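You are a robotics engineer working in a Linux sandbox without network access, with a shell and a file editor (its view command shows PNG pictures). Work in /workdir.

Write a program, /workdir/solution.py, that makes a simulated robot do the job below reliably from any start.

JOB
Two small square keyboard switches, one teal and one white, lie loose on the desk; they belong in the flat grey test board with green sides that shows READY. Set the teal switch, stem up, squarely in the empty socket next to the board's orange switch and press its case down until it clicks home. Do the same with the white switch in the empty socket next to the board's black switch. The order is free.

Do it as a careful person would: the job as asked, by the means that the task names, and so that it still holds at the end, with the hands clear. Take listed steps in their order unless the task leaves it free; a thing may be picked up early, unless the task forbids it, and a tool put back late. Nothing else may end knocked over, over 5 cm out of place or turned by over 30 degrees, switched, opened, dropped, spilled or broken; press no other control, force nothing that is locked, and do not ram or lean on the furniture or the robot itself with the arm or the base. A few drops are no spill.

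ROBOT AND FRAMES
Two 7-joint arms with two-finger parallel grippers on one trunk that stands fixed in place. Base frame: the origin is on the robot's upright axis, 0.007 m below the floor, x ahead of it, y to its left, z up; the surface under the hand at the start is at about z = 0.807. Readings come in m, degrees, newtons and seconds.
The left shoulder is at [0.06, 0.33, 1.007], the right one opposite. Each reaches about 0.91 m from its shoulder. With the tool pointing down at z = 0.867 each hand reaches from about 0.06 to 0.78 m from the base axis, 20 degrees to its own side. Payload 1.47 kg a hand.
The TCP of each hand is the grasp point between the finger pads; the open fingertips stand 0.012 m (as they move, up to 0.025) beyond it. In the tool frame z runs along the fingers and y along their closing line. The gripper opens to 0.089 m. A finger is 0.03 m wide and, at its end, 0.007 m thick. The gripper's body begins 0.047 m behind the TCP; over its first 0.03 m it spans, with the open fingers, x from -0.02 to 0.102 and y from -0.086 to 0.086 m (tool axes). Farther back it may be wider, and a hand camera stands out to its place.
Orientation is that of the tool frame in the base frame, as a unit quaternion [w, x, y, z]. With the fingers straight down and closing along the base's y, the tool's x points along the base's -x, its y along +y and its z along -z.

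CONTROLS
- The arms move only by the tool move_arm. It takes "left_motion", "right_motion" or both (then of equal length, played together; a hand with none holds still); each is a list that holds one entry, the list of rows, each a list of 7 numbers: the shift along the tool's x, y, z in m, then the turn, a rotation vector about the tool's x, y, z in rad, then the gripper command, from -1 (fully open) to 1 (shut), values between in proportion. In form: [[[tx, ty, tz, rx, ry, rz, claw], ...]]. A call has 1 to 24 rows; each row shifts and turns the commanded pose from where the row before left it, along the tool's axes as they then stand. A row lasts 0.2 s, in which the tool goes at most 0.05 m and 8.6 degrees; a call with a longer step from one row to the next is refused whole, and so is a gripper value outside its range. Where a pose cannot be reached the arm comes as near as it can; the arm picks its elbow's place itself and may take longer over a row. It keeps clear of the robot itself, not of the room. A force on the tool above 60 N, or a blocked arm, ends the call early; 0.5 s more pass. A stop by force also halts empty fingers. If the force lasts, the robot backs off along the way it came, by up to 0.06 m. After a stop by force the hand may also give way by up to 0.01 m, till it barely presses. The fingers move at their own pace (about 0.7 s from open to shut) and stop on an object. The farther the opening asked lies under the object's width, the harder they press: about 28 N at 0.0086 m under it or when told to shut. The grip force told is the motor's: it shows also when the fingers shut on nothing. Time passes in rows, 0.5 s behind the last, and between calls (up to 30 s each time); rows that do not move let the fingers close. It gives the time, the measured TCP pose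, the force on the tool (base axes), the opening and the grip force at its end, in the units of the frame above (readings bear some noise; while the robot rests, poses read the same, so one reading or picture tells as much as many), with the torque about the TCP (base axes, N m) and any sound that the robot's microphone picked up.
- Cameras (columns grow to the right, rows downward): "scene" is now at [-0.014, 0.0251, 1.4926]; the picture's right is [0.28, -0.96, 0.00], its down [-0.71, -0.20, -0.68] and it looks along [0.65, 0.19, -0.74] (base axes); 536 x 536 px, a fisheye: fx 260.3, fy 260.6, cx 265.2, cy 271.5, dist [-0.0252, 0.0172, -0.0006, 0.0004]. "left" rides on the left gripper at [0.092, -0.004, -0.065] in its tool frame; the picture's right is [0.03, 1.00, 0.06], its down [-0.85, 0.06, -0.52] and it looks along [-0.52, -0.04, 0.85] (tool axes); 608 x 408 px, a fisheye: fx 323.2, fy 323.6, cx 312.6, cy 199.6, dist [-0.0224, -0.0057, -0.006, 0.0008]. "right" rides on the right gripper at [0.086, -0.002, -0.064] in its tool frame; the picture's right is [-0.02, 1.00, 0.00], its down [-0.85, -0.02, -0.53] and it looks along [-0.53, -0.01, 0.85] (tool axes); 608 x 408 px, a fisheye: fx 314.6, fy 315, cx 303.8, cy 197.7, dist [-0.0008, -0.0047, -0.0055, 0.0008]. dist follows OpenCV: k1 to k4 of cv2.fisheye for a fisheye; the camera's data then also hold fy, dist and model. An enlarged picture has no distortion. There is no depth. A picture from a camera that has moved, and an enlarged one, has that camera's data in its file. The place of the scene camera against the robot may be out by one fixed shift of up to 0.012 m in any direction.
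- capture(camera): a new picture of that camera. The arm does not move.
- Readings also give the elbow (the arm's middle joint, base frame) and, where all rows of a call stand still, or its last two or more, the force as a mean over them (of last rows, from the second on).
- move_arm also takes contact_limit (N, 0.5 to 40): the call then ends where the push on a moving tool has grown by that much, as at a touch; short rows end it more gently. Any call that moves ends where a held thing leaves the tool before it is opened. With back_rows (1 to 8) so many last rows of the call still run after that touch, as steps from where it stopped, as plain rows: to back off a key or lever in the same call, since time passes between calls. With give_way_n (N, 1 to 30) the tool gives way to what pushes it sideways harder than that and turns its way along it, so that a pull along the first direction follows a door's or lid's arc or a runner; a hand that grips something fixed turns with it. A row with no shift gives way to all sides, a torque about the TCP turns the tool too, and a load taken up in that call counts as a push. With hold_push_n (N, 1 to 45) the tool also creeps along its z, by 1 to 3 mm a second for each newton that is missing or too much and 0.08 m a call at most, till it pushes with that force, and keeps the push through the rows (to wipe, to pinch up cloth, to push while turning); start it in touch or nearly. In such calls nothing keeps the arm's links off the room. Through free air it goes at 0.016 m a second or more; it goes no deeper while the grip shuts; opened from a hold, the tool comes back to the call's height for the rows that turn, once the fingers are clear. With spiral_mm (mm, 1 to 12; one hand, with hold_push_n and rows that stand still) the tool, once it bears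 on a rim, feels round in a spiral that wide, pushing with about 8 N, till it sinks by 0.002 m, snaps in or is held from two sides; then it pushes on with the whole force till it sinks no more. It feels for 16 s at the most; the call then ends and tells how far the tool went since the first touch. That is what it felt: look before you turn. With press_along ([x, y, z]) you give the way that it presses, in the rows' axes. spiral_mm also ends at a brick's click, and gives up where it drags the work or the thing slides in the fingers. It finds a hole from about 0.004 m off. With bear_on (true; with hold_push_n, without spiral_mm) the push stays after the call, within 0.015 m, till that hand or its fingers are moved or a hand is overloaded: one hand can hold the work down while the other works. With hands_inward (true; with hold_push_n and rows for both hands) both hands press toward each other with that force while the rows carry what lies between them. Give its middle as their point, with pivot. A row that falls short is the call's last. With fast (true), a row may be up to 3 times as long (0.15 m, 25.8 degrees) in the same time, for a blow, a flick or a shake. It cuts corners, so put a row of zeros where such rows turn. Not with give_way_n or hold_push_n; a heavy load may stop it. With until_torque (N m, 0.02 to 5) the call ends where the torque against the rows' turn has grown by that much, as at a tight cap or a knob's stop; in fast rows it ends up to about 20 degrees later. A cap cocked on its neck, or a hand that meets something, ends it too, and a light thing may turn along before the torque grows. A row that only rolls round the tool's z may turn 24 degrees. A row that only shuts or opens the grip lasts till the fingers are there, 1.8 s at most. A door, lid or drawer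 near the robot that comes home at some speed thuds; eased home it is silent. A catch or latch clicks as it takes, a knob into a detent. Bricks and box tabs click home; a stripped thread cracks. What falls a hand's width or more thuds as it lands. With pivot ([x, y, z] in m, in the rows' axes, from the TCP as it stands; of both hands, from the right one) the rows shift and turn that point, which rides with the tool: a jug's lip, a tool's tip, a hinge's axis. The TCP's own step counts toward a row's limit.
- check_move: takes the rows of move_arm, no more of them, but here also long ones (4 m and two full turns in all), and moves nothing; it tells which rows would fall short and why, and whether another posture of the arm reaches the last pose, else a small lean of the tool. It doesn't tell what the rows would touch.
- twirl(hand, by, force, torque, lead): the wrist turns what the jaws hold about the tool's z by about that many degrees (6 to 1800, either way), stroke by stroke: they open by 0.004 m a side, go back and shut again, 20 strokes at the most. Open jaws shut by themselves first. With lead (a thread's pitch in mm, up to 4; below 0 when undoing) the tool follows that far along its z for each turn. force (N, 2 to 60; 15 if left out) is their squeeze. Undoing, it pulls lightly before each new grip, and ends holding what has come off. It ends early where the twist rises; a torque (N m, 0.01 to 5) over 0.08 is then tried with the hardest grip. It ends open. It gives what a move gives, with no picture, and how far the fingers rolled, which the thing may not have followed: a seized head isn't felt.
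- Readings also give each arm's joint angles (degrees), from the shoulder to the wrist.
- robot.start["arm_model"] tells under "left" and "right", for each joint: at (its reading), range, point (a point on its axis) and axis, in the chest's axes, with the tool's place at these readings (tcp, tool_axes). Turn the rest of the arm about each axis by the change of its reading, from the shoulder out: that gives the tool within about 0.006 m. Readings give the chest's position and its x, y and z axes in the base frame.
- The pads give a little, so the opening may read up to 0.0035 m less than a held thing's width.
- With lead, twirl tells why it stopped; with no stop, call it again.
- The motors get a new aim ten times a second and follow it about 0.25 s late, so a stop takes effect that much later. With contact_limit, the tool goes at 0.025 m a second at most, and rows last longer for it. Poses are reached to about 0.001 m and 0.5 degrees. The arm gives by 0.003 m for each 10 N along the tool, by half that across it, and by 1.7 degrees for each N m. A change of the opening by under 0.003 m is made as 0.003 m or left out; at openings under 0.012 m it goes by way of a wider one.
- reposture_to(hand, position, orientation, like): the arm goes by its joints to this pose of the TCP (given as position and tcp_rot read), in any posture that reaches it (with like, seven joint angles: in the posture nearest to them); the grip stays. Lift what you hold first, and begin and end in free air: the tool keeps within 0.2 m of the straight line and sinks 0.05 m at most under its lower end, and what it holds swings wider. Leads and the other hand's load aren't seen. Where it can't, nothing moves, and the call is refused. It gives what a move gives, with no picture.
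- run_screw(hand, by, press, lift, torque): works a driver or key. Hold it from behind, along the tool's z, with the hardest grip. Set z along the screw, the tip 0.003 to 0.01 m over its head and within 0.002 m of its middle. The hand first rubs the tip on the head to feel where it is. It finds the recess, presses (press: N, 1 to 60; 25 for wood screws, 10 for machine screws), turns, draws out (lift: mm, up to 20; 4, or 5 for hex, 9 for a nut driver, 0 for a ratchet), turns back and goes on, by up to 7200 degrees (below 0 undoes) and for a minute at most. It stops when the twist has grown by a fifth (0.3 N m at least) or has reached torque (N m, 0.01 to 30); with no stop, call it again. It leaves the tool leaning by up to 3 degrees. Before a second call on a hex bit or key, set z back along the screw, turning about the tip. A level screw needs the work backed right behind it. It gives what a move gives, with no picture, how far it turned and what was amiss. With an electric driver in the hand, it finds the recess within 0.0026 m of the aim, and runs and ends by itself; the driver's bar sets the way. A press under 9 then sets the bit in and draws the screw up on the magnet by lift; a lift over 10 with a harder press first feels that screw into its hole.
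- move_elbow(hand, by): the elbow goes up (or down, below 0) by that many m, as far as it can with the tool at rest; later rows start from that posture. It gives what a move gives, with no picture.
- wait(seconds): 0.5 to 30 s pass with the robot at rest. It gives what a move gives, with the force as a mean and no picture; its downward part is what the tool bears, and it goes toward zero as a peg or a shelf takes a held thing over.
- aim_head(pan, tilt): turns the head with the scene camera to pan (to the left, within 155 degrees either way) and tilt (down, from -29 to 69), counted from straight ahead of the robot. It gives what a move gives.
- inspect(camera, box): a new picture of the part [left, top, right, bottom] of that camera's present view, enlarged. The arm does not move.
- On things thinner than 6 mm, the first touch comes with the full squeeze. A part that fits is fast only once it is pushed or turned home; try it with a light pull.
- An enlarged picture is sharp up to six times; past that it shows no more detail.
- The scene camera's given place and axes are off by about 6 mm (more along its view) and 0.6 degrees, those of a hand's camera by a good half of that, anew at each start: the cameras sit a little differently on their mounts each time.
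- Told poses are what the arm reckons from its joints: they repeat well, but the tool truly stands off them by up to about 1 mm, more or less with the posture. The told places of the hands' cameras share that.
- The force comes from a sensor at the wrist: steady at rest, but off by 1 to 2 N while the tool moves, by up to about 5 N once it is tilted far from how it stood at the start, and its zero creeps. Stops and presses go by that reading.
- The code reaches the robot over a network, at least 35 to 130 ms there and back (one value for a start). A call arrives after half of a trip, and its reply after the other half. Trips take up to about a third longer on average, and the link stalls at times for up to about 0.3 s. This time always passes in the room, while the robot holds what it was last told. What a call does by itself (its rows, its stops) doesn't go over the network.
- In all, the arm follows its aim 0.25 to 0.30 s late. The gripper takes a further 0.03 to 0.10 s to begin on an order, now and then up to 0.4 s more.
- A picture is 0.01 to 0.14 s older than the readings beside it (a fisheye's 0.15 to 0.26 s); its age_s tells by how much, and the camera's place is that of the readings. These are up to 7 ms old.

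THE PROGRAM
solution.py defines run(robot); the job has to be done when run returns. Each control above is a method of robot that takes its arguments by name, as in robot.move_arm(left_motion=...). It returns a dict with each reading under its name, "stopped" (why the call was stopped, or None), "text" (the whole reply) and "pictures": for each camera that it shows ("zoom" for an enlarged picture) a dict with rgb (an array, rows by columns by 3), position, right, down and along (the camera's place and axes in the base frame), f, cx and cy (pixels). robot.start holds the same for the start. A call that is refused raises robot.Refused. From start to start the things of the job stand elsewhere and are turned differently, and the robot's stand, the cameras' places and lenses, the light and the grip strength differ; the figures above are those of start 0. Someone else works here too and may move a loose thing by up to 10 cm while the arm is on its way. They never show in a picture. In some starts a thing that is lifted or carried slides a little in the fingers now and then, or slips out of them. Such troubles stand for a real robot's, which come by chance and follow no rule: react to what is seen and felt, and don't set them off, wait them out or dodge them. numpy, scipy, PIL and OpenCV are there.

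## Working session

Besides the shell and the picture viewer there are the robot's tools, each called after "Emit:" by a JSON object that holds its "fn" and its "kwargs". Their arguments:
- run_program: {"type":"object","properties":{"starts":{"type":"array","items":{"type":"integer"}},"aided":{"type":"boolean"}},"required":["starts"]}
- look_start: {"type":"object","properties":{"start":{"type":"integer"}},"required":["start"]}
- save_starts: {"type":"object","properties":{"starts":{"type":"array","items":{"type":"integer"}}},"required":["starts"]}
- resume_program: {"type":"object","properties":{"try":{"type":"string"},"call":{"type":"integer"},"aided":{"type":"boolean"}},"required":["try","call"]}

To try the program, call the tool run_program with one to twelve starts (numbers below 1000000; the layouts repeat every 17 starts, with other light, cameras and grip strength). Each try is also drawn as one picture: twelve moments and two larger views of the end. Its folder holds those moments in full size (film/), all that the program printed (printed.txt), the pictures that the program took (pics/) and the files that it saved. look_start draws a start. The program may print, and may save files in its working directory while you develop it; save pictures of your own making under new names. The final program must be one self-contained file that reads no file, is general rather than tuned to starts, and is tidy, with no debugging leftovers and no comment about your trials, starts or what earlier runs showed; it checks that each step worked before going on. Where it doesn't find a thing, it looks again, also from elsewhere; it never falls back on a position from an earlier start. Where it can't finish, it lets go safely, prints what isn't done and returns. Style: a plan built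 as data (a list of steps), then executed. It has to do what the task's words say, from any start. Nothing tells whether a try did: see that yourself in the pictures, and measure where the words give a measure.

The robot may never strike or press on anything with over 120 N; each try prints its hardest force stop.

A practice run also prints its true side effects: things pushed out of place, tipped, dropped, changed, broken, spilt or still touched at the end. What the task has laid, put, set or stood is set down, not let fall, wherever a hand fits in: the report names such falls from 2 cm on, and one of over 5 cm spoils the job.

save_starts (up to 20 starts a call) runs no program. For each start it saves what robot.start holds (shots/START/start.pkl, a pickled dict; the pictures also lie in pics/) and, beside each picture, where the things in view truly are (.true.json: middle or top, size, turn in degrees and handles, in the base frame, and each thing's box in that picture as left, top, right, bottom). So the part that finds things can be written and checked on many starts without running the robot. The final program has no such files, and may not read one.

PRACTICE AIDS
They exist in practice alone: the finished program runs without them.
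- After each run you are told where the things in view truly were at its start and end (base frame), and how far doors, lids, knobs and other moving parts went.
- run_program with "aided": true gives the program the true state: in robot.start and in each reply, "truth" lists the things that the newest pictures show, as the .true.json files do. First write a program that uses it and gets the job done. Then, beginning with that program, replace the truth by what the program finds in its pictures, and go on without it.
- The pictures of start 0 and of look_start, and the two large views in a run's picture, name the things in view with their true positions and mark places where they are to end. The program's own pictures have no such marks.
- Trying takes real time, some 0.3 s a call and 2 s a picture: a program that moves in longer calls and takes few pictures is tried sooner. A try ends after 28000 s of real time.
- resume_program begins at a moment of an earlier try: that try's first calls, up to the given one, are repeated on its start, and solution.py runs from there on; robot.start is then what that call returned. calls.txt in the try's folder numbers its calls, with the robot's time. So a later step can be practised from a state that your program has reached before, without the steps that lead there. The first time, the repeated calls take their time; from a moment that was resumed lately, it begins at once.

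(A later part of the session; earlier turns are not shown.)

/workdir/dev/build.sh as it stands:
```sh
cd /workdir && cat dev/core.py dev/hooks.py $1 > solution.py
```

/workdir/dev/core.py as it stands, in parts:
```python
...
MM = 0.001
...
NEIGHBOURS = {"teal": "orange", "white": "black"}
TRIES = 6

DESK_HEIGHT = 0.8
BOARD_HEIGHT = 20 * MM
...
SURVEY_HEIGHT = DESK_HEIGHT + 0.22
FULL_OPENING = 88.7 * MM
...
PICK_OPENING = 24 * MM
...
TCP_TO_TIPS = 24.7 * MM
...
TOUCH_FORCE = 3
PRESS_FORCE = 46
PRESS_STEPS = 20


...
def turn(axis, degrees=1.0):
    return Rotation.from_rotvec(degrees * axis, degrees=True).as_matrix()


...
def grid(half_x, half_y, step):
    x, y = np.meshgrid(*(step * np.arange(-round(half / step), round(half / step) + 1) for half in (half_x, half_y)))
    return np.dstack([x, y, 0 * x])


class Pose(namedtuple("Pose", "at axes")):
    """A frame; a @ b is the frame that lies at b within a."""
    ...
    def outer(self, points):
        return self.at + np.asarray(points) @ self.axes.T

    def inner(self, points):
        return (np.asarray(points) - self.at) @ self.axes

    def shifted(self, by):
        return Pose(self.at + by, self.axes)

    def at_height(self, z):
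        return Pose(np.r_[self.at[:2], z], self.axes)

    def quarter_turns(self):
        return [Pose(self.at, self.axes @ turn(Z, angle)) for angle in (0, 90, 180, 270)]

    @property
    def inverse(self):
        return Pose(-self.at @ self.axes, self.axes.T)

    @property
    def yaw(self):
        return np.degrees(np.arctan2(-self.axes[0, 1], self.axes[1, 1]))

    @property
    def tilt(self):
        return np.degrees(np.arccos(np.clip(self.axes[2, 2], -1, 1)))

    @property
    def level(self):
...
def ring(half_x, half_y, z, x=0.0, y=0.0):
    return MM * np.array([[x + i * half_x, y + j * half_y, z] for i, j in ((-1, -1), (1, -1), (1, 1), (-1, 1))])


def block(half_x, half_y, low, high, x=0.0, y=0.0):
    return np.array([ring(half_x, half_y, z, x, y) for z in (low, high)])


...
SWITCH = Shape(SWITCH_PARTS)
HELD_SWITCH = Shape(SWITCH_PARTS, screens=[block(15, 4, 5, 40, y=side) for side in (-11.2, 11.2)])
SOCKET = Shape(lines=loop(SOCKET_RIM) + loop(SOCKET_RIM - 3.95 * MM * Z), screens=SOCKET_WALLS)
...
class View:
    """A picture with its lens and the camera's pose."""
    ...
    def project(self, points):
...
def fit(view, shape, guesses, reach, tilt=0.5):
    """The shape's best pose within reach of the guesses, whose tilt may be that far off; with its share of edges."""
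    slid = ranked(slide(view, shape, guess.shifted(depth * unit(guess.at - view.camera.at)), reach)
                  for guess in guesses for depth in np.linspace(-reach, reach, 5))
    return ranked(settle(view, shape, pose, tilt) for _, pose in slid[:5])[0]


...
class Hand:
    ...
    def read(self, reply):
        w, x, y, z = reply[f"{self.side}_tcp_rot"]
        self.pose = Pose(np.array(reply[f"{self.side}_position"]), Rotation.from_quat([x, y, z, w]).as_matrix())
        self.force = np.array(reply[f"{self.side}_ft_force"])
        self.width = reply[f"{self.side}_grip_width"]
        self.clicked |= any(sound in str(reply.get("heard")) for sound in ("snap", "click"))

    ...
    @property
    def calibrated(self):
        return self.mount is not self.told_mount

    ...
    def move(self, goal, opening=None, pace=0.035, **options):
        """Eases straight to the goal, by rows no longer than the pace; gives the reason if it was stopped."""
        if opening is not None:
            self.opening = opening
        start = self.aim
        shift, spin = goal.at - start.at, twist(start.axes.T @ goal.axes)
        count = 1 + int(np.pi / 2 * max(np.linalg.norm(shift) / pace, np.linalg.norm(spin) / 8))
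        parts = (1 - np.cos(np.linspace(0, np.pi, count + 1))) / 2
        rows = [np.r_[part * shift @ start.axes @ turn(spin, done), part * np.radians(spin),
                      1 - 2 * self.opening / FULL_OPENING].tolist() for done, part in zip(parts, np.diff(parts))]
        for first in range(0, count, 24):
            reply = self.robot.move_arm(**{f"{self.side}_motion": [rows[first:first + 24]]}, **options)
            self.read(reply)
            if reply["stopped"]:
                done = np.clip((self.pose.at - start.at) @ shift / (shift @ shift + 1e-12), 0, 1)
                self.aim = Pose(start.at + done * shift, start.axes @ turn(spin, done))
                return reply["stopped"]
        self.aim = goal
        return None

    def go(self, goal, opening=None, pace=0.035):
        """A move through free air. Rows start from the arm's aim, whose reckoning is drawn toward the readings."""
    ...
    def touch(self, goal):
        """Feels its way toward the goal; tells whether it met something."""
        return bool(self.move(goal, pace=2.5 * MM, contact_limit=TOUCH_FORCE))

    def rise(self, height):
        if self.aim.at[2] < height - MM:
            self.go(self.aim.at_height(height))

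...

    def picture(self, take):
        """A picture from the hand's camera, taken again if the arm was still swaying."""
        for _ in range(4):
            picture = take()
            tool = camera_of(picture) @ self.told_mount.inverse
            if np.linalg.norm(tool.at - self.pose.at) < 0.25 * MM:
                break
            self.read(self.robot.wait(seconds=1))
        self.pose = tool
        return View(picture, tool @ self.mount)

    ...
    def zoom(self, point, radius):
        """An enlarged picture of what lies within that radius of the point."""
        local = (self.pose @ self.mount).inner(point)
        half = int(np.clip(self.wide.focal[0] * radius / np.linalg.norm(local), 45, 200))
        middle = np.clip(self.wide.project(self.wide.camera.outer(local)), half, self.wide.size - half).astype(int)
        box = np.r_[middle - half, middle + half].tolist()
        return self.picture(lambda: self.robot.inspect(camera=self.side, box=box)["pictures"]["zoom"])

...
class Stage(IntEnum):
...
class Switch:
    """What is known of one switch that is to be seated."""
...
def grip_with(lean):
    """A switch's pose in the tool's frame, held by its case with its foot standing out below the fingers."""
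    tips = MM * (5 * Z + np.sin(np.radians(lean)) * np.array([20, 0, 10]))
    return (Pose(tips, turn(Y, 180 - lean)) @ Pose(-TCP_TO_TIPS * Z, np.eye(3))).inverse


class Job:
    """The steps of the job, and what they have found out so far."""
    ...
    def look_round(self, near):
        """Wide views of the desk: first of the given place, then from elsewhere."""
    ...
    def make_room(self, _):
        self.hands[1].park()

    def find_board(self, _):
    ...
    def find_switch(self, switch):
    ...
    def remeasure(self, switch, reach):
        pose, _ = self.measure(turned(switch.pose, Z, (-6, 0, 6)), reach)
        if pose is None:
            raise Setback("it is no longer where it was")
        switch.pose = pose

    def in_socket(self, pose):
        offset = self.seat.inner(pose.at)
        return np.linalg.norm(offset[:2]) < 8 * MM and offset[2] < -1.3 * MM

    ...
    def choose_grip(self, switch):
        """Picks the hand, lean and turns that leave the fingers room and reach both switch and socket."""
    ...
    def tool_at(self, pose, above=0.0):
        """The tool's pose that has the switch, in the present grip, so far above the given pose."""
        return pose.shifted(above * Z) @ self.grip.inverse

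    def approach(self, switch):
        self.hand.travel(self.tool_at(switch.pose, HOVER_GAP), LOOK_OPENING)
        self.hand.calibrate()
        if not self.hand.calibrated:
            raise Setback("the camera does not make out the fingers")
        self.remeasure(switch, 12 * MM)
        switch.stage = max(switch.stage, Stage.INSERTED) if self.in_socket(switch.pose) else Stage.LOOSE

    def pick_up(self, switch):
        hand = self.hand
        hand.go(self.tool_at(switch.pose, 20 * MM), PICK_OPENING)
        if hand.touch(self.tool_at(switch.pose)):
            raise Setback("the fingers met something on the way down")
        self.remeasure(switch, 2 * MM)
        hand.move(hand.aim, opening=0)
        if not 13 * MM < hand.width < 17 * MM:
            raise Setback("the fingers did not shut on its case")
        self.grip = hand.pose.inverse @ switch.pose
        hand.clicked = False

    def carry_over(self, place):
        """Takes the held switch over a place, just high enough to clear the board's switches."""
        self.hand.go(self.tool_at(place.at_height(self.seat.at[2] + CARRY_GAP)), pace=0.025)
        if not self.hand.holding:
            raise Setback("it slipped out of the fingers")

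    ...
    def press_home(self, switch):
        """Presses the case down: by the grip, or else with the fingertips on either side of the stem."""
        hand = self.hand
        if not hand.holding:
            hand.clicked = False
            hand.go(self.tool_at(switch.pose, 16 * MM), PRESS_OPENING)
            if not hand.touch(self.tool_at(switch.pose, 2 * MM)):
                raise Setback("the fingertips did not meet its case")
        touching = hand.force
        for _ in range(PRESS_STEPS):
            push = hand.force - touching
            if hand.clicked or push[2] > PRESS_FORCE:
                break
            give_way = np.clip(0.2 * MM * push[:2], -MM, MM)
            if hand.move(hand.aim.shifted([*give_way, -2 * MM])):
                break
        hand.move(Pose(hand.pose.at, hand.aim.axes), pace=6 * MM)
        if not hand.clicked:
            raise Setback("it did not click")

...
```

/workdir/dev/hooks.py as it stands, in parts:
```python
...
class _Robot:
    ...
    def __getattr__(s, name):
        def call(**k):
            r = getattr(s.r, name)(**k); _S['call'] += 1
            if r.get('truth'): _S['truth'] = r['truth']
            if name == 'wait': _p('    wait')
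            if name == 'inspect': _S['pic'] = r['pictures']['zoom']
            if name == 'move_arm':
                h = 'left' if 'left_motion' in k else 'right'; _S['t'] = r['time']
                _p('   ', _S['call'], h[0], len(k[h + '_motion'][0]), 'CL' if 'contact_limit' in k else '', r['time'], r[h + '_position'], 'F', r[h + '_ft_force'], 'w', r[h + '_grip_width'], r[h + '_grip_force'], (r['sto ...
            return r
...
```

```bash
cd /workdir && grep -m1 -A42 "STEP pick up the teal" runs/011_start14/log.txt | cut -c1-160; grep -hE "HELD|SOCKET|CL.*stopped" runs/011_start13/log.txt | sed 's/stopped in.*//' | cut -c1-160; grep -c wait runs/011*/log.txt
```

```text
STEP pick up the teal switch
    30 l 4  33.6 [0.7003, 0.0905, 0.8581] F [-0.1, 0.1, -0.1] w 0.024 0.1  
    31 l 13 CL 36.9 [0.7006, 0.0901, 0.8384] F [0.2, 0.2, 0.1] w 0.024 0.1  
    wait
    wait
    wait
    wait
  fit6 SWITCH 0.96 at [701.1  89.7 807. ] yaw -6.1 tilt 0.3 d [-0.1  0.  -0.1] [ 0.  0. -0.] err [ 1.1 -0.3  0.2] yaw -0.1 truetilt 0
    40 l 1  45.6 [0.7005, 0.0894, 0.838] F [0.1, 0.0, 0.0] w 0.0147 27.8  
STEP set the teal switch in its socket
    41 l 4  47.1 [0.701, 0.0897, 0.8774] F [-0.3, 0.5, -0.3] w 0.0147 28.4  
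    42 l 17  51.2 [0.5914, -0.1458, 0.8779] F [0.0, 0.0, 0.4] w 0.0147 28.5  
  fit7 SOCKET 0.90 at [ 591.5 -145.8  827.5] yaw -16.3 tilt 0.4 d [-0.3 -0.5  0.7] [ 0.1 -0.4  0.1] err [ 0.5 -0.3  0.5] yaw -0.3
  fit8 HELD_SWITCH 0.91 at [ 591.9 -146.   847.6] yaw -16.1 tilt 0.6 d [-0.1 -0.4  0.7] [0.  0.5 0.1] err [ 1.  -0.  -0.2] yaw -0.1 truetilt 1
    44 l 4  53.1 [0.5918, -0.1456, 0.8614] F [0.0, 0.1, 0.2] w 0.0147 27.9  
    45 l 7 CL 54.9 [0.591, -0.1457, 0.8553] F [0.0, 0.1, 0.6] w 0.0147 27.3 stopped in row 6 (left hand): the force on the tool changed by as much as was asked;
STEP press the teal switch home
    46 l 1  55.8 [0.591, -0.1457, 0.8552] F [-0.7, 0.6, 2.6] w 0.0147 27.6  
    47 l 1  56.6 [0.5911, -0.1459, 0.8551] F [-1.9, 1.7, 5.2] w 0.0147 27.6  
    48 l 1  57.5 [0.5907, -0.1458, 0.8543] F [-1.2, 1.5, 6.7] w 0.0147 27.9  
    49 l 1  58.5 [0.5906, -0.1457, 0.8543] F [-1.8, 1.0, 8.7] w 0.0147 27.5  
    50 l 1  59.3 [0.5906, -0.1457, 0.8543] F [-2.5, 1.8, 10.9] w 0.0147 28.5  
    51 l 1  60.2 [0.5905, -0.1457, 0.8544] F [-1.4, 1.2, 12.5] w 0.0147 27.8  
    52 l 1  61.1 [0.5905, -0.1457, 0.8544] F [-2.5, 2.0, 15.1] w 0.0147 28.3  
    53 l 1  62.0 [0.5905, -0.1456, 0.8544] F [-1.4, 1.5, 17.0] w 0.0147 27.9  
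    54 l 1  62.9 [0.5905, -0.1456, 0.8544] F [-2.3, 2.5, 19.5] w 0.0147 27.8  
    55 l 1  63.8 [0.5905, -0.1456, 0.8544] F [-3.4, 3.4, 22.0] w 0.0147 27.7  
    56 l 1  64.6 [0.5904, -0.1456, 0.8544] F [-3.0, 2.0, 23.6] w 0.0147 27.6  
    57 l 1  65.5 [0.5903, -0.1455, 0.8545] F [-2.0, 1.7, 24.8] w 0.0147 27.7  
    58 l 1  66.5 [0.5903, -0.1455, 0.8545] F [-3.1, 2.7, 27.0] w 0.0147 27.8  
    59 l 1  67.3 [0.5902, -0.1455, 0.8545] F [-2.5, 2.4, 29.9] w 0.0147 27.5  
    60 l 1  68.2 [0.5901, -0.1453, 0.8544] F [-1.5, 1.9, 31.5] w 0.0147 27.9  
    61 l 1  69.1 [0.5901, -0.1453, 0.8544] F [-2.4, 2.8, 33.8] w 0.0147 28.1  
    62 l 1  70.0 [0.5901, -0.1452, 0.8545] F [-1.8, 1.5, 35.3] w 0.0147 27.9  
    63 l 1  70.9 [0.5901, -0.1452, 0.8545] F [-2.8, 2.4, 37.8] w 0.0147 27.6  
    64 l 1  72.3 [0.5908, -0.1455, 0.8555] F [-0.5, -0.1, 1.5] w 0.0147 27.2 stopped in row 1 (left hand): the arm was blocked (hand on something outside); the 
    65 l 10  75.0 [0.5972, -0.1508, 0.89] F [0.5, -0.1, -0.3] w 0.0147 27.9  
SETBACK press the teal switch home it did not click
    66 l 1  76.1 [0.5969, -0.1507, 0.8905] F [0.0, 0.1, 0.0] w 0.024 0.0  
    67 l 4  77.5 [0.5961, -0.15, 0.9261] F [0.1, 0.0, -0.2] w 0.024 0.1  
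    68 l 4  79.0 [0.5903, -0.1456, 0.8921] F [0.1, 0.3, 0.3] w 0.024 0.1  
STEP find the board
    69 l 4  80.6 [0.5907, -0.145, 0.9109] F [-0.1, 0.1, -0.1] w 0.024 0.0  
  fit8 SOCKET 0.88 at [ 499.2 -158.9  820.2] yaw -34.7 tilt 0.4 d [-1.  -0.6  0.7] [-0.1 -0.4 -0.1] err [-0.1 -0.4  0.2] yaw 0.3
  fit9 HELD_SWITCH 0.84 at [ 500.3 -157.6  839.7] yaw -35.1 tilt 0.4 d [-0.3  0.8  0. ] [-0.   0.4 -0.4] err [-0.7  0.4 -0.1] yaw -0.1 truetilt 0
    55 l 7 CL 62.3 [0.4994, -0.1591, 0.849] F [0.1, -0.2, 0.2] w 0.015 27.8 
  fit33 SOCKET 0.77 at [565.8 -62.4 819.9] yaw -34.6 tilt 0.3 d [-0.9 -1.  -0.3] [-0.2 -0.3 -0.2] err [ 0.6 -0.5 -0.1] yaw -0.6
  fit34 HELD_SWITCH 0.79 at [566.6 -61.7 840.7] yaw -34.8 tilt 0.5 d [-0.1  0.3  0.4] [ 0.   0.5 -0.1] err [-0.3  0.3 -0.1] yaw 0.2 truetilt 0
    178 l 7 CL 173.4 [0.5666, -0.0627, 0.8471] F [-0.4, -0.3, 1.0] w 0.0147 27.9 
runs/011_start13/log.txt:57
runs/011_start14/log.txt:124
runs/011_start2/log.txt:35
runs/011_start31/log.txt:45
runs/011_start8/log.txt:15
runs/011_start9/log.txt:52
```

```bash
cd /workdir && cat > solution.py <<'E'
import numpy as np
from scipy.spatial.transform import Rotation as Rot
def run(robot):
    S={'r':robot.start}
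    def R():
        w,x,y,z=S['r']['left_tcp_rot']; return Rot.from_quat([x,y,z,w]).as_matrix()
    def mv(tag,d,n,w,**k):
        row=[*(np.array(d)*.001@R()/n),0,0,0,1-2*w/88.7]
        r=S['r']=robot.move_arm(left_motion=[[list(map(float,row))]*n],**k)
        print(tag,r['time'],r['left_position'],r['left_tcp_rot'],r['left_ft_force'],r['left_grip_width'],r['stopped'],r.get('heard',''),file=L,flush=True)
    L=open('log.txt','w')
    down=(np.array([0,0,-1.])@R()).tolist()
    for f in (12,24,35,45,45,1,1): mv(f'push{f}',[0,0,0],8,0,hold_push_n=f,press_along=down)
    mv('still',[0,0,0],2,0)
    for f in (12,24,35,45,1,1): mv(f'give{f}',[0,0,0],8,0,hold_push_n=f,press_along=down,give_way_n=3)
    mv('open',[0,0,0],1,24)
    mv('up',[0,0,20],4,24)
    mv('narrow',[0,0,0],1,7)
    mv('touch',[0,0,-20],10,7,contact_limit=3)
    for f in (6,12,24,35,45,1): mv(f'push{f}',[0,0,0],12,7,hold_push_n=f,press_along=down)
    robot.inspect(camera='left',box=[250,200,370,320])
    mv('up',[0,0,20],4,7)
E
```

```text
(no output)
```

Emit:
{"fn": "resume_program", "kwargs": {"try": "011_start14", "call": 45, "aided": true}}

```text
start 14: the program ran to its end; ended at 113 s after 26 calls; force stops 0; side effects: none; picture: runs/012_start14/film.png
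truly, at the start (base frame, m): hot-swap board middle [0.622, -0.092, 0.817], turned 74.0 degrees; hot-swap switch middle [0.602, -0.107, 0.832], turned 74.0 degrees; hot-swap switch middle [0.613, -0.069, 0.832], turned 74.0 degrees; desk standing height button middle [0.397, -0.164, 0.744], slid to -0.0 (shut 0.0, open 0.002); desk sitting height button middle [0.4, -0.135, 0.744], slid to -0.0 (shut 0.0, open 0.002); desk down button middle [0.402, -0.107, 0.744], slid to -0.0 (shut 0.0, open 0.002); computer glass door middle [0.636, -0.444, 0.932], turned to 0.0 degrees (shut 0.0, open 100.0); desk up button middle [0.405, -0.078, 0.744], slid to -0.0 (shut 0.0, open 0.002); hot-swap switch middle [0.606, 0.109, 0.815], turned -98.0 degrees; hot-swap board test button middle [0.663, -0.042, 0.829], slid to -0.0 (shut 0.0, open 0.002); hot-swap switch middle [0.7, 0.09, 0.815], turned -96.0 degrees; mouse middle [0.77, 0.318, 0.83], turned -107.0 degrees
truly, at the end (base frame, m): hot-swap board middle [0.623, -0.093, 0.818], turned 74.0 degrees; hot-swap switch middle [0.591, -0.147, 0.832], turned -106.0 degrees; hot-swap switch middle [0.603, -0.108, 0.832], turned 74.0 degrees; hot-swap switch middle [0.614, -0.07, 0.832], turned 74.0 degrees; hot-swap board test button middle [0.663, -0.043, 0.83], slid to -0.0 (shut 0.0, open 0.002); desk sitting height button middle [0.4, -0.135, 0.745], slid to -0.0 (shut 0.0, open 0.002); desk down button middle [0.402, -0.107, 0.745], slid to -0.0 (shut 0.0, open 0.002); desk standing height button middle [0.397, -0.164, 0.745], slid to -0.0 (shut 0.0, open 0.002); desk up button middle [0.405, -0.078, 0.745], slid to -0.0 (shut 0.0, open 0.002); hot-swap switch middle [0.606, 0.109, 0.816], turned -98.0 degrees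; computer glass door middle [0.636, -0.444, 0.932], turned to 0.0 degrees (shut 0.0, open 100.0); keycap box middle [1.011, -0.1, 0.862], turned -99.0 degrees
truly, parts that move: desk standing height button slides from 0 (shut) to 2 (open) mm: -0 at the start, -0 to -0 on the way, -0 at the end; desk sitting height button slides from 0 (shut) to 2 (open) mm: -0 at the start, -0 to -0 on the way, -0 at the end; desk down button slides from 0 (shut) to 2 (open) mm: -0 at the start, -0 to -0 on the way, -0 at the end; computer glass door turns from 0 (shut) to 100 (open) degrees: 0 at the start, 0 to 0 on the way, 0 at the end; desk up button slides from 0 (shut) to 2 (open) mm: -0 at the start, -0 to -0 on the way, -0 at the end; hot-swap board test button slides from 0 (shut) to 2 (open) mm: -0 at the start, -0 to -0 on the way, -0 at the end; mini radio tuning dial turns from 0 (shut) to 270 (open) degrees: 0 at the start, 0 to 0 on the way, 0 at the end; desk keyboard second control key slides from 0 (shut) to 4 (open) mm: -0 at the start, -0 to -0 on the way, -0 at the end
```

```bash
cd /workdir && cat runs/012*/log.txt | cut -c1-260; ls runs/012*/pics; grep -B5 -A5 "left the tool" runs/011_start9/log.txt | grep -v wait | cut -c1-150
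```

```text
push12 57.1 [0.5911, -0.1456, 0.8542] [0.072, 0.145, 0.987, -0.01] [-4.5, 4.4, 11.4] 0.0147 None 
push24 59.6 [0.5914, -0.1459, 0.8542] [0.072, 0.146, 0.987, -0.011] [-9.6, 9.4, 23.9] 0.0147 None 
push35 61.9 [0.5916, -0.1461, 0.8542] [0.074, 0.145, 0.987, -0.013] [-13.3, 12.0, 34.9] 0.0147 None 
push45 64.2 [0.5916, -0.1461, 0.8542] [0.074, 0.144, 0.987, -0.013] [-17.9, 17.2, 44.9] 0.0147 None 
push45 66.5 [0.5916, -0.1463, 0.8543] [0.074, 0.144, 0.987, -0.013] [-17.8, 17.1, 44.9] 0.0147 None 
push1 68.8 [0.5907, -0.1458, 0.8544] [0.073, 0.141, 0.987, -0.01] [0.5, 0.3, 1.3] 0.0147 None 
push1 71.2 [0.5909, -0.1459, 0.8545] [0.073, 0.141, 0.987, -0.011] [0.4, 0.0, 2.4] 0.0147 None 
still 72.2 [0.5909, -0.1459, 0.8545] [0.073, 0.141, 0.987, -0.011] [0.9, -0.2, 2.7] 0.0147 None 
give12 74.5 [0.5908, -0.1458, 0.8545] [0.075, 0.142, 0.987, -0.012] [-1.7, 1.4, 11.5] 0.0147 None 
give24 76.8 [0.5909, -0.1458, 0.8544] [0.074, 0.142, 0.987, -0.013] [-1.8, 2.3, 23.5] 0.0147 None 
give35 79.2 [0.5906, -0.1457, 0.8545] [0.079, 0.141, 0.987, -0.016] [-1.9, 2.1, 34.8] 0.0147 None 
give45 82.0 [0.5906, -0.1457, 0.8554] [0.082, 0.141, 0.986, -0.017] [-2.5, 2.1, 5.5] 0.0147 stopped in row 8 (left hand): the arm was blocked (hand on something outside); the commanded pose is now the measured one 
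give1 84.3 [0.5907, -0.1455, 0.8558] [0.083, 0.141, 0.986, -0.018] [-0.1, 0.3, 1.5] 0.0147 None 
give1 86.6 [0.5907, -0.1455, 0.8559] [0.083, 0.141, 0.986, -0.017] [0.2, 0.1, 0.6] 0.0147 None 
open 87.7 [0.5907, -0.1455, 0.8558] [0.083, 0.141, 0.986, -0.017] [0.2, 0.1, 0.2] 0.024 None 
up 89.2 [0.591, -0.1457, 0.8755] [0.084, 0.141, 0.986, -0.018] [0.1, -0.4, -0.3] 0.024 None 
narrow 90.5 [0.591, -0.1456, 0.8753] [0.083, 0.141, 0.986, -0.018] [0.3, -0.3, 0.2] 0.0061 None 
touch 92.6 [0.5913, -0.1461, 0.8643] [0.083, 0.141, 0.986, -0.017] [-0.3, 0.0, 0.8] 0.0061 stopped in row 8 (left hand): the force on the tool changed by as much as was asked; the commanded pose now lies on the row's line, as far along as the tool got 
push6 95.7 [0.5907, -0.1465, 0.8636] [0.083, 0.141, 0.986, -0.018] [-2.6, 1.8, 5.6] 0.0061 None 
push12 98.8 [0.5908, -0.1465, 0.8632] [0.084, 0.141, 0.986, -0.018] [-5.6, 4.5, 12.3] 0.0064 None snap
push24 101.9 [0.5912, -0.1469, 0.8627] [0.085, 0.141, 0.986, -0.018] [-11.1, 9.4, 24.4] 0.0064 None 
push35 105.0 [0.5913, -0.1471, 0.8626] [0.085, 0.141, 0.986, -0.019] [-15.9, 12.7, 35.0] 0.0067 None 
push45 108.1 [0.5913, -0.1472, 0.8628] [0.085, 0.14, 0.986, -0.019] [-19.9, 16.4, 44.4] 0.007 None 
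push1 111.2 [0.5909, -0.1461, 0.8633] [0.083, 0.141, 0.986, -0.018] [-0.2, -0.6, 0.4] 0.0061 None 
up 112.8 [0.5911, -0.1462, 0.8842] [0.083, 0.141, 0.986, -0.018] [-0.5, -0.2, -0.3] 0.0061 None 
088_zoom.json
088_zoom.png
    92 l 13 CL 96.0 [0.4781, 0.0932, 0.8246] F [0.0, -0.2, 0.3] w 0.0241 0.0  
  fit17 SWITCH 0.86 at [477.9  93.9 794.4] yaw 2.8 tilt 0.8 d [-0.6  0.3 -0.3] [ 0.   0.2 -0. ] err [-0.3 -0.1  0.6] yaw -0.2 truetilt 0
    96 l 1  98.9 [0.478, 0.0933, 0.8246] F [-0.1, -0.3, 0.2] w 0.0152 27.4  
STEP set the white switch in its socket
    97 l 4  100.2 [0.4779, 0.0932, 0.8656] F [-0.2, -0.1, 0.4] w 0.0 22.5 stopped in row 4 (left hand): the held thing left the tool; the commanded po
SETBACK set the white switch in its socket stopped in row 4 (left hand): the held thing left the tool; the commanded pose is now the measured one
    98 l 3  101.5 [0.4779, 0.0931, 0.8793] F [-0.1, -0.4, -0.3] w 0.0 22.8  
STEP find the board
    99 l 4  102.9 [0.4781, 0.0932, 0.9099] F [-0.3, -0.1, 0.1] w 0.0 22.7  
    100 l 7  104.9 [0.4635, 0.0128, 1.0198] F [-0.4, -0.1, 0.4] w 0.0341 0.0  
--
  fit24 SWITCH 0.97 at [478.3  94.1 795. ] yaw 13.0 tilt 0.8 d [-0.8  0.1 -0.2] [-0.   0.1 -0. ] err [0.2 0.1 1.2] yaw 0.0 truetilt 0
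    131 l 1  133.4 [0.4787, 0.094, 0.8249] F [-0.3, -0.2, 0.3] w 0.0148 28.1  
STEP set the white switch in its socket
    132 l 4  134.9 [0.4793, 0.0936, 0.8656] F [-0.1, 0.0, 0.3] w 0.0 22.8 stopped in row 4 (left hand): the held thing left the tool; the commanded po
SETBACK set the white switch in its socket stopped in row 4 (left hand): the held thing left the tool; the commanded pose is now the measured one
    133 l 3  136.1 [0.479, 0.0936, 0.8793] F [0.1, 0.0, 0.4] w 0.0 22.7  
STEP find the board
    134 l 4  137.5 [0.4792, 0.0939, 0.9095] F [-0.3, -0.1, 0.1] w 0.0 23.1  
    135 l 7  139.6 [0.4645, 0.0133, 1.0201] F [0.0, -0.2, 0.5] w 0.0341 0.2  
```

```bash
cd /workdir && grep -h snap runs/01[01]*/log.txt | sed 's/.*F/F/' | tr '\n' ';'; echo; grep -B2 "STEP set the" runs/011_start{9,8,2}/log.txt | grep -v STEP | cut -c5-175 | sed 's/ d \[.*err/ err/'
cat > solution.py <<'E'
exec(open('/workdir/dev/core.py').read()) if False else None
E
cat > dev/x1.py <<'E'

def run(robot):
    robot=_Robot(robot)
    job=Job(robot); sw=Switch('white','black'); job.make_room(0); job.find_board(0); job.find_switch(sw); job.choose_grip(sw); job.approach(sw)
    h=job.hand
    for up in (-1,0,1,2,3,4,5):
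        h.go(job.tool_at(sw.pose,(up+8)*MM),PICK_OPENING); h.go(job.tool_at(sw.pose,up*MM)); job.remeasure(sw,3*MM)
        h.move(h.aim,opening=0); w=h.width; tips=(h.pose.at[2]-sw.pose.at[2]-TCP_TO_TIPS)*1000
        base=h.aim; g=h.pose.inverse@sw.pose
        s=h.move(base.shifted(8*MM*Z)); h.read(robot.wait(seconds=3))
        v=h.zoom((h.pose@g).at+8*MM*Z,.02); q,held=fit(v,HELD_SWITCH,[h.pose@g],8*MM,tilt=3)
        h.move(base); z0=h.pose.at[2]
        if h.holding:
            h.move(base.shifted(-14*MM*Z),pace=4*MM); z1=h.pose.at[2]; f=h.force; h.move(base)
        print(up,'tips',round(tips,1),'w',w,s,round(q,2),(h.pose@g).inner(held.at)*1000,round(held.tilt,1),'sink',round((z0-z1)*1000,1),f,h.width)
        h.move(h.aim,PICK_OPENING); h.aim=h.pose
        job.remeasure(sw,5*MM)
E
sh dev/build.sh dev/x1.py
```

```text
F [-4.2, 8.3, 33.1] w 0.0149 27.6  snap;F [-2.7, 3.9, 15.1] w 0.0149 28.1  snap;F [-6.2, 3.8, 20.1] w 0.0147 28.0  snap;F [-2.5, 3.0, 30.9] w 0.015 28.1  snap;F [-3.2, 1.6, 19.2] w 0.0147 28.0  snap;F [-2.6, 1.7, 5.6] w 0.0147 27.8  snap;F [-1.9, 1.9, 11.1] w 0.0149 27.7  snap;F [-2.9, 0.9, 14.6] w 0.0149 28.2  snap;F [-1.9, 1.8, 21.4] w 0.0147 25.9  snap;F [-3.2, 1.9, 21.9] w 0.0147 26.0  snap;F [-0.7, 1.4, 10.7] w 0.0148 28.2  snap;F [-1.2, 1.3, 7.5] w 0.0148 28.4  snap;F [-1.5, 3.2, 26.6] w 0.0148 27.6  snap;F [-3.8, 3.6, 21.2] w 0.0148 27.7  snap;
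/011_start9/log.txt-  fit7 SWITCH 0.97 at [577.6 108.9 794.4] yaw 5.4 tilt 0.5 err [ 0.6 -0.1  0.6] yaw 0.4 truetilt 0
/011_start9/log.txt-    36 l 1  37.8 [0.5783, 0.1088, 0.8244] F [-0.1, -0.1, 0.4] w 0.0148 27.6  

/011_start9/log.txt-  fit17 SWITCH 0.86 at [477.9  93.9 794.4] yaw 2.8 tilt 0.8 err [-0.3 -0.1  0.6] yaw -0.2 truetilt 0
/011_start9/log.txt-    96 l 1  98.9 [0.478, 0.0933, 0.8246] F [-0.1, -0.3, 0.2] w 0.0152 27.4  

/011_start9/log.txt-  fit24 SWITCH 0.97 at [478.3  94.1 795. ] yaw 13.0 tilt 0.8 err [0.2 0.1 1.2] yaw 0.0 truetilt 0
/011_start9/log.txt-    131 l 1  133.4 [0.4787, 0.094, 0.8249] F [-0.3, -0.2, 0.3] w 0.0148 28.1  

/011_start9/log.txt-  fit31 SWITCH 0.94 at [479.5  93.1 794.8] yaw 12.9 tilt 1.0 err [ 0.3  0.1 -0. ] yaw -0.1 truetilt 0
/011_start9/log.txt-    175 l 1  176.3 [0.4804, 0.0937, 0.8246] F [-0.1, 0.1, 0.2] w 0.0148 27.7  

/011_start8/log.txt-  fit7 SWITCH 0.90 at [531.9 131.1 796.2] yaw 6.0 tilt 0.6 err [-0.2 -0.9  0.4] yaw 0.0 truetilt 0
/011_start8/log.txt-    25 l 1  28.0 [0.5322, 0.1311, 0.8266] F [0.1, -0.2, 0.0] w 0.0148 27.5  

/011_start8/log.txt-  fit16 SWITCH 0.84 at [438.7 127.1 795.9] yaw 0.0 tilt 0.8 err [-0.4 -0.9  0.1] yaw 0.0 truetilt 0
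/011_start8/log.txt-    65 l 1  70.7 [0.4389, 0.1275, 0.8261] F [0.0, -0.2, -0.1] w 0.0148 27.9  

/011_start2/log.txt-  fit13 SWITCH 0.87 at [532.8 122.9 791.8] yaw 7.2 tilt 0.6 err [-0.3 -0.1  1. ] yaw 0.2 truetilt 0
/011_start2/log.txt-    56 l 1  55.0 [0.5334, 0.1231, 0.8215] F [0.2, 0.2, 0.2] w 0.0149 27.8  

/011_start2/log.txt-  fit21 SWITCH 0.85 at [427.8 106.9 791.3] yaw 6.0 tilt 0.8 err [-0.3  0.8  0.5] yaw -0.0 truetilt 0
/011_start2/log.txt-    101 l 1  101.8 [0.4281, 0.1074, 0.8208] F [0.0, 0.3, 0.2] w 0.0152 27.8  
```

Emit:
{"fn": "run_program", "kwargs": {"starts": [8], "aided": true}}

```text
start 8: the program ran to its end; ended at 167 s after 162 calls; force stops 0; side effects: none; picture: runs/013_start8/film.png
truly, at the start (base frame, m): hot-swap board middle [0.438, -0.143, 0.806], turned -16.0 degrees; hot-swap switch middle [0.423, -0.124, 0.821], turned -16.0 degrees; hot-swap switch middle [0.462, -0.134, 0.821], turned -16.0 degrees; hot-swap board test button middle [0.489, -0.184, 0.818], slid to -0.0 (shut 0.0, open 0.002); hot-swap switch middle [0.439, 0.128, 0.804], turned -90.0 degrees; hot-swap switch middle [0.532, 0.132, 0.804], turned -84.0 degrees; computer glass door middle [0.566, -0.403, 0.921], turned to 0.0 degrees (shut 0.0, open 100.0); mouse middle [0.569, 0.37, 0.819], turned -97.0 degrees; mouse scroll wheel middle [0.597, 0.36, 0.826], turned to 0.0 degrees (shut 0.0, open 360.0); desk keyboard second control key middle [0.547, 0.516, 0.826], slid to -0.0 (shut 0.0, open 0.004); computer power button middle [0.58, -0.544, 1.056], slid to -0.0 (shut 0.0, open 0.002); desk keyboard menu key middle [0.544, 0.539, 0.826], slid to -0.0 (shut 0.0, open 0.004); desk keyboard second shift key middle [0.564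, 0.532, 0.825], slid to -0.0 (shut 0.0, open 0.004); monitor power button middle [0.801, 0.308, 1.008], slid to -0.0 (shut 0.0, open 0.002); desk keyboard enter key middle [0.583, 0.529, 0.825], slid to -0.0 (shut 0.0, open 0.004); desk keyboard backslash key middle [0.603, 0.525, 0.826], slid to -0.0 (shut 0.0, open 0.004)
truly, at the end (base frame, m): hot-swap board middle [0.438, -0.143, 0.806], turned -16.0 degrees; hot-swap switch middle [0.438, 0.125, 0.805], turned -90.0 degrees; hot-swap switch middle [0.532, 0.132, 0.804], turned -84.0 degrees; hot-swap switch middle [0.423, -0.124, 0.821], turned -16.0 degrees; hot-swap switch middle [0.462, -0.134, 0.821], turned -16.0 degrees; mouse middle [0.569, 0.37, 0.819], turned -97.0 degrees; desk up button middle [0.276, -0.082, 0.733], slid to -0.0 (shut 0.0, open 0.002); desk down button middle [0.278, -0.111, 0.733], slid to -0.0 (shut 0.0, open 0.002); hot-swap board test button middle [0.489, -0.184, 0.818], slid to -0.0 (shut 0.0, open 0.002); desk sitting height button middle [0.281, -0.139, 0.733], slid to -0.0 (shut 0.0, open 0.002); computer glass door middle [0.566, -0.403, 0.921], turned to 0.0 degrees (shut 0.0, open 100.0); desk standing height button middle [0.283, -0.168, 0.733], slid to -0.0 (shut 0.0, open 0.002); desk keyboard second control key middle [0.547, 0.516, 0.826], slid to -0.0 (shut 0.0, open 0.004); spare keyboard middle [0.789, 0.357, 0.886], turned -85.0 degrees; desk keyboard second shift key middle [0.564, 0.532, 0.825], slid to -0.0 (shut 0.0, open 0.004); desk keyboard menu key middle [0.544, 0.539, 0.826], slid to -0.0 (shut 0.0, open 0.004)
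truly, parts that move: hot-swap board test button slides from 0 (shut) to 2 (open) mm: -0 at the start, -0 to -0 on the way, -0 at the end; computer glass door turns from 0 (shut) to 100 (open) degrees: 0 at the start, 0 to 0 on the way, 0 at the end; mouse scroll wheel turns from 0 (shut) to 360 (open) degrees: 0 at the start, 0 to 0 on the way, 0 at the end; desk keyboard second control key slides from 0 (shut) to 4 (open) mm: -0 at the start, -0 to -0 on the way, -0 at the end; computer power button slides from 0 (shut) to 2 (open) mm: -0 at the start, -0 to -0 on the way, -0 at the end; desk keyboard menu key slides from 0 (shut) to 4 (open) mm: -0 at the start, -0 to -0 on the way, -0 at the end; desk keyboard second shift key slides from 0 (shut) to 4 (open) mm: -0 at the start, -0 to -0 on the way, -0 at the end; monitor power button slides from 0 (shut) to 2 (open) mm: -0 at the start, -0 to -0 on the way, -0 at the end
-1 tips 4.5 w 0.0148 None 0.87 [ 0.1 -0.2  7.7] 0.5 sink 0.4 [-10.1   5.9  33.2] 0.0148
0 tips 5.3 w 0.0148 None 0.82 [-1.1 -0.3  7.6] 0.5 sink 0.1 [-11.3   6.6  33.5] 0.0148
1 tips 6.3 w 0.0148 None 0.8 [-0.2  0.3  7.7] 0.4 sink 0.1 [-12.    6.9  35.1] 0.0148
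2 tips 6.7 w 0.0148 None 0.89 [0.6 0.2 8.3] 0.5 sink 0.5 [-10.9   6.5  32.8] 0.0148
3 tips 8.8 w 0.0148 None 0.84 [0.1 0.3 8. ] 0.5 sink 0.0 [-10.4   6.4  32.8] 0.0148
4 tips 8.9 w 0.0148 None 0.85 [-0.1  0.6  8.4] 0.5 sink -0.1 [-10.6   6.5  33.4] 0.0148
5 tips 10.1 w 0.0148 None 0.84 [0.1 0.9 8. ] 0.4 sink 0.3 [-11.2   6.3  33.4] 0.0148
```

```bash
cd /workdir && python3 - <<'E'
s=open('dev/core.py').read()
def rep(a,b,n=1):
    global s
    assert s.count(a)>=1,a
    s=s.replace(a,b)
def between(a,b,new):
    global s
    i=s.index(a); j=s.index(b,i); s=s[:i]+new+s[j:]
rep('''                self.aim = Pose(start.at + done * shift, start.axes @ turn(spin, done))
''','''                on_the_way = Pose(start.at + done * shift, start.axes @ turn(spin, done))
                self.aim = self.pose if "measured" in reply["stopped"] else on_the_way
''')
between("    def rise(self","    def rise(self",'''    def press(self, force):
        """Pushes straight down with that force, giving way sideways so as not to shove the work."""
        still = [0, 0, 0, 0, 0, 0, self.claw]
        self.read(self.robot.move_arm(**{f"{self.side}_motion": [[still] * 8]}, hold_push_n=force,
                                      press_along=(-Z @ self.pose.axes).tolist(), give_way_n=max(3, force / 3)))
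        self.aim = self.pose

''')
rep('''        rows = [np.r_[part * shift @ start.axes @ turn(spin, done), part * np.radians(spin),
                      1 - 2 * self.opening / FULL_OPENING].tolist() for done, part in zip(parts, np.diff(parts))]
''','''        rows = [np.r_[part * shift @ start.axes @ turn(spin, done), part * np.radians(spin), self.claw].tolist()
                for done, part in zip(parts, np.diff(parts))]
''')
rep('''    @property
    def holding''','''    @property
    def claw(self):
        return 1 - 2 * self.opening / FULL_OPENING

    @property
    def holding''')
between("    def picture(self","    def calibrate",'''    def rest(self):
        """Waits until the arm has stopped swaying."""
        for _ in range(6):
            before = self.pose.at
            self.read(self.robot.wait(seconds=0.5))
            if np.linalg.norm(self.pose.at - before) < 0.3 * MM:
                break

    def look(self):
        return View(self.robot.capture(camera=self.side)["pictures"][self.side], self.pose @ self.mount)

    def zoom(self, point, radius):
        """An enlarged picture of what lies within that radius of the point."""
        self.rest()
        camera = self.pose @ self.mount
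        local = camera.inner(point)
        half = int(np.clip(self.wide.focal[0] * radius / np.linalg.norm(local), 45, 200))
        middle = np.clip(self.wide.project(self.wide.camera.outer(local)), half, self.wide.size - half).astype(int)
        reply = self.robot.inspect(camera=self.side, box=np.r_[middle - half, middle + half].tolist())
        return View(reply["pictures"]["zoom"], camera)

''')
between("        touching = hand.force","        if not hand.clicked:",'''        for force in PRESS_FORCES:
            if not hand.clicked:
                hand.press(force)
        hand.press(1)
''')
rep("PRESS_FORCE = 46\nPRESS_STEPS = 20\n","PRESS_FORCES = (12, 20, 28, 36, 45)\n")
rep('''        self.force = np.array(reply[f"{self.side}_ft_force"])\n''','')
rep("(5 * Z + np.sin(np.radians(lean)) * np.array([20, 0, 10]))","(7 * Z + np.sin(np.radians(lean)) * np.array([25, 0, 7]))")
rep("block(15, 4, 5, 40, y=side)","block(15, 4, 6.5, 40, y=side)")
rep("self.tool_at(switch.pose, 2 * MM)","self.tool_at(switch.pose)")
rep("TRIES = 6","TRIES = 10")
open('dev/core.py','w').write(s)
E
grep -A200 "STEP find the white" runs/011_start13/log.txt | grep -E "fit|^ +[0-9]+ l" | head -26 | cut -c1-75; ls runs/011_start13/pics | grep left.png | tr '\n' ' '; python3 - <<'E'
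import glob,cv2,numpy as np
f=sorted(glob.glob('/workdir/runs/011_start13/pics/*left.png')); g=sorted(glob.glob('/workdir/runs/011_start2/pics/*left.png'))
cv2.imwrite('/workdir/dev/a.png',np.hstack([cv2.imread(x) for x in (f[4],f[5],g[2])]))
E
```

```text
    92 l 1  97.8 [0.5156, -0.1006, 1.0198] F [0.2, -0.2, -0.1] w 0.0339 0.0
  fit12 SWITCH 0.42 at [ 539.6 -181.7  803.9] yaw 55.6 tilt 1.3 d [-8.5 -5.
  fit13 SWITCH 0.18 at [ 424.6 -164.5  815.8] yaw 65.6 tilt 0.4 d [ 0.1 -0.
  fit14 SWITCH 0.86 at [ 498.5 -160.1  818.2] yaw 55.7 tilt 1.2 d [ 0.3 -0.
  fit15 SWITCH 0.20 at [591.3 -68.2 794.9] yaw 55.5 tilt 0.8 d [  3.6  15.9
  fit16 SWITCH 0.26 at [481.8  20.7 791.9] yaw 1.1 tilt 0.9 d [  1.7   7.7 
    105 l 4  105.8 [0.5355, -0.0867, 1.0198] F [0.2, -0.6, 0.2] w 0.0339 0.
  fit17 SWITCH 0.43 at [ 541.2 -178.7  798.3] yaw 55.2 tilt 1.5 d [-3.9 -2.
  fit18 SWITCH 0.39 at [ 555.9 -136.9  831.1] yaw 55.6 tilt 1.7 d [ 4.9  7.
  fit19 SWITCH 0.19 at [ 429.7 -157.6  786. ] yaw 78.9 tilt 1.3 d [ -8.4  -
  fit20 SWITCH 0.79 at [ 498.6 -160.3  818.6] yaw 55.8 tilt 0.7 d [ 0.2 -0.
  fit21 SWITCH 0.34 at [457.5 122.7 793.7] yaw 1.7 tilt 0.6 d [  3.   -2.  
    119 l 9  116.7 [0.3502, -0.0995, 1.0191] F [0.1, -0.4, -0.1] w 0.0339 0
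  fit22 SWITCH 0.27 at [633.9 -82.8 797.3] yaw -2.0 tilt 0.8 d [ 17.8 -18.9
  fit23 SWITCH 0.16 at [ 295.8 -163.2  805.1] yaw 80.2 tilt 0.8 d [-8.1  9.
  fit24 SWITCH 0.20 at [176.3 216.5 803.4] yaw 0.9 tilt 0.6 d [ 0.6 -2.7 -3
  fit25 SWITCH 0.24 at [ 543.9 -207.5  798.2] yaw 56.3 tilt 2.5 d [ 1.7 -3.
  fit26 SWITCH 0.34 at [427.8 -83.7 812.3] yaw 2.2 tilt 1.0 d [-8.4 -8.1  5
    133 l 13  128.1 [0.5505, 0.0798, 1.0187] F [0.0, -0.4, 0.2] w 0.0339 0.
  fit27 SWITCH 0.45 at [ 543.6 -201.2  788.5] yaw 54.8 tilt 1.0 d [-16.6 -1
  fit28 SWITCH 0.42 at [ 571.3 -161.2  788.5] yaw 54.9 tilt 0.8 d [ -1.3 -1
  fit29 SWITCH 0.84 at [627.   92.  801.5] yaw 1.5 tilt 0.9 d [ 3.5 -0.7 -5
    145 l 7  137.9 [0.6267, 0.0917, 0.9094] F [0.0, -0.5, 0.1] w 0.0339 0.0
    146 l 4  139.4 [0.6268, 0.0917, 0.871] F [0.2, -0.5, 0.1] w 0.0339 0.0 
  fit30 FINGERS 1.00 at [626.2  91.8 871.3] yaw 1.3 tilt 178.9 d [ 0.4 -0. 
  fit31 SWITCH 0.86 at [626.5  92.4 799.7] yaw 1.5 tilt 0.8 d [-0.6  0.4 -1
000_left.png 013_left.png 016_left.png 019_left.png 021_left.png 023_left.png 099_left.png 101_left.png 103_left.png 106_left.png 110_left.png 113_left.png 115_left.png 117_left.png 125_left.png 127_left.png 129_left.png 131_left.png 140_left.png 142_left.png 145_left.png 147_left.png 156_left.png 158_left.png 160_left.png 162_left.png 
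```

View /workdir/dev/a.png

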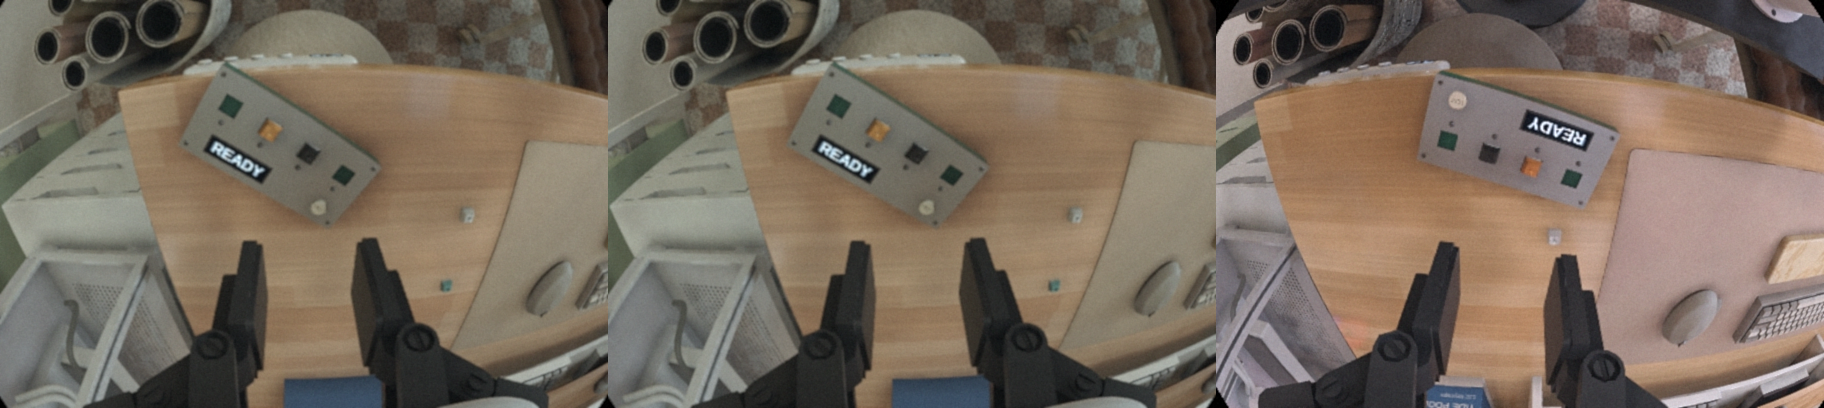

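```bash
cd /workdir && cat > dev/ed.py <<'E'
class Ed:
    def __enter__(s): s.s=open('/workdir/dev/core.py').read(); return s
    def __exit__(s,t,*a):
        if t is None: open('/workdir/dev/core.py','w').write(s.s)
    def rep(s,a,b):
        assert a in s.s,a
        s.s=s.s.replace(a,b)
    def between(s,a,b,new):
        i=s.s.index(a); j=s.s.index(b,i); s.s=s.s[:i]+new+s.s[j:]
E
cd dev && python3 - <<'E'
from ed import Ed
with Ed() as e:
    e.rep("def spot_switches(view, colour, near):","def spot_switches(view, colour, near, board):")
    e.rep("places = grid(0.36, 0.46, 2 * MM) + [0.52, 0.06, near[2]]","places = grid(0.38, 0.46, 2 * MM) + [*DESK_MIDDLE, board.at[2] - 5 * MM]")
    e.rep("    standing /= 1 + (np.linalg.norm(places - near, axis=2) / 0.25) ** 2\n",
          "    standing /= 1 + (np.linalg.norm(places[..., :2] - near, axis=2) / 0.25) ** 2 + 2 * over_board(board, places)\n")
    e.rep("def spot_switches",'''def over_board(board, points):
    return (np.abs(board.inner(points)[..., :2]) < BOARD_TOP[2, :2]).all(axis=-1)


def spot_switches''')
    e.rep("SOCKET_PLACES =","BOARD_TOP = ring(85, 42.5, 0)\nSOCKET_PLACES =")
    e.rep("(ring(85, 42.5, 0), ring(31.8","(BOARD_TOP, ring(31.8")
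    e.rep("DESK_HEIGHT = 0.8\n","DESK_HEIGHT = 0.8\nDESK_MIDDLE = np.array([0.5, 0.05])\n")
    e.rep("np.array([0.5, 0, DESK_HEIGHT + BOARD_HEIGHT])","np.r_[DESK_MIDDLE, DESK_HEIGHT + BOARD_HEIGHT]")
    e.between("        others = [np.array","            while not self.hand.reaches",'''        for place in [near, *(DESK_MIDDLE + [(0, 0.2), (0.1, -0.15), (-0.15, 0), (0.1, 0.1), (-0.15, 0.25)])]:
            tool = Pose(np.r_[np.clip(place - [0.03, 0], [0.3, -0.1], [0.58, 0.3]), SURVEY_HEIGHT], turn(Y, 180))
''')
    e.rep("self.look_round(self.board.at)","self.look_round(self.board.at[:2])")
    e.rep("near = (switch.pose or self.board).at_height(self.board.at[2] - 5 * MM).at","near = switch.pose.at[:2] if switch.pose else DESK_MIDDLE")
    e.rep("switch.colour, near)","switch.colour, near, self.board)")
    e.between("        if switch.stage == Stage.HELD:","        if hand.holding:\n            hand.move",'''        if hand.opening == 0 and switch.stage >= Stage.HELD and not self.in_socket(hand.pose @ self.grip):
            if hand.holding:
                self.carry_over(hand.pose @ self.grip)
                self.carry_over(switch.pose)
                hand.touch(self.tool_at(switch.pose, -5 * MM))
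            switch.pose, switch.stage = hand.pose @ self.grip, Stage.LOOSE
''')
    e.rep("        if hand.holding:\n            hand.move","        if hand.opening == 0:\n            hand.move")
E
cd .. && sed -i "s/if name == 'wait': _p('    wait')/pass/" dev/hooks.py && sh dev/build.sh
```

```text
(no output)
```

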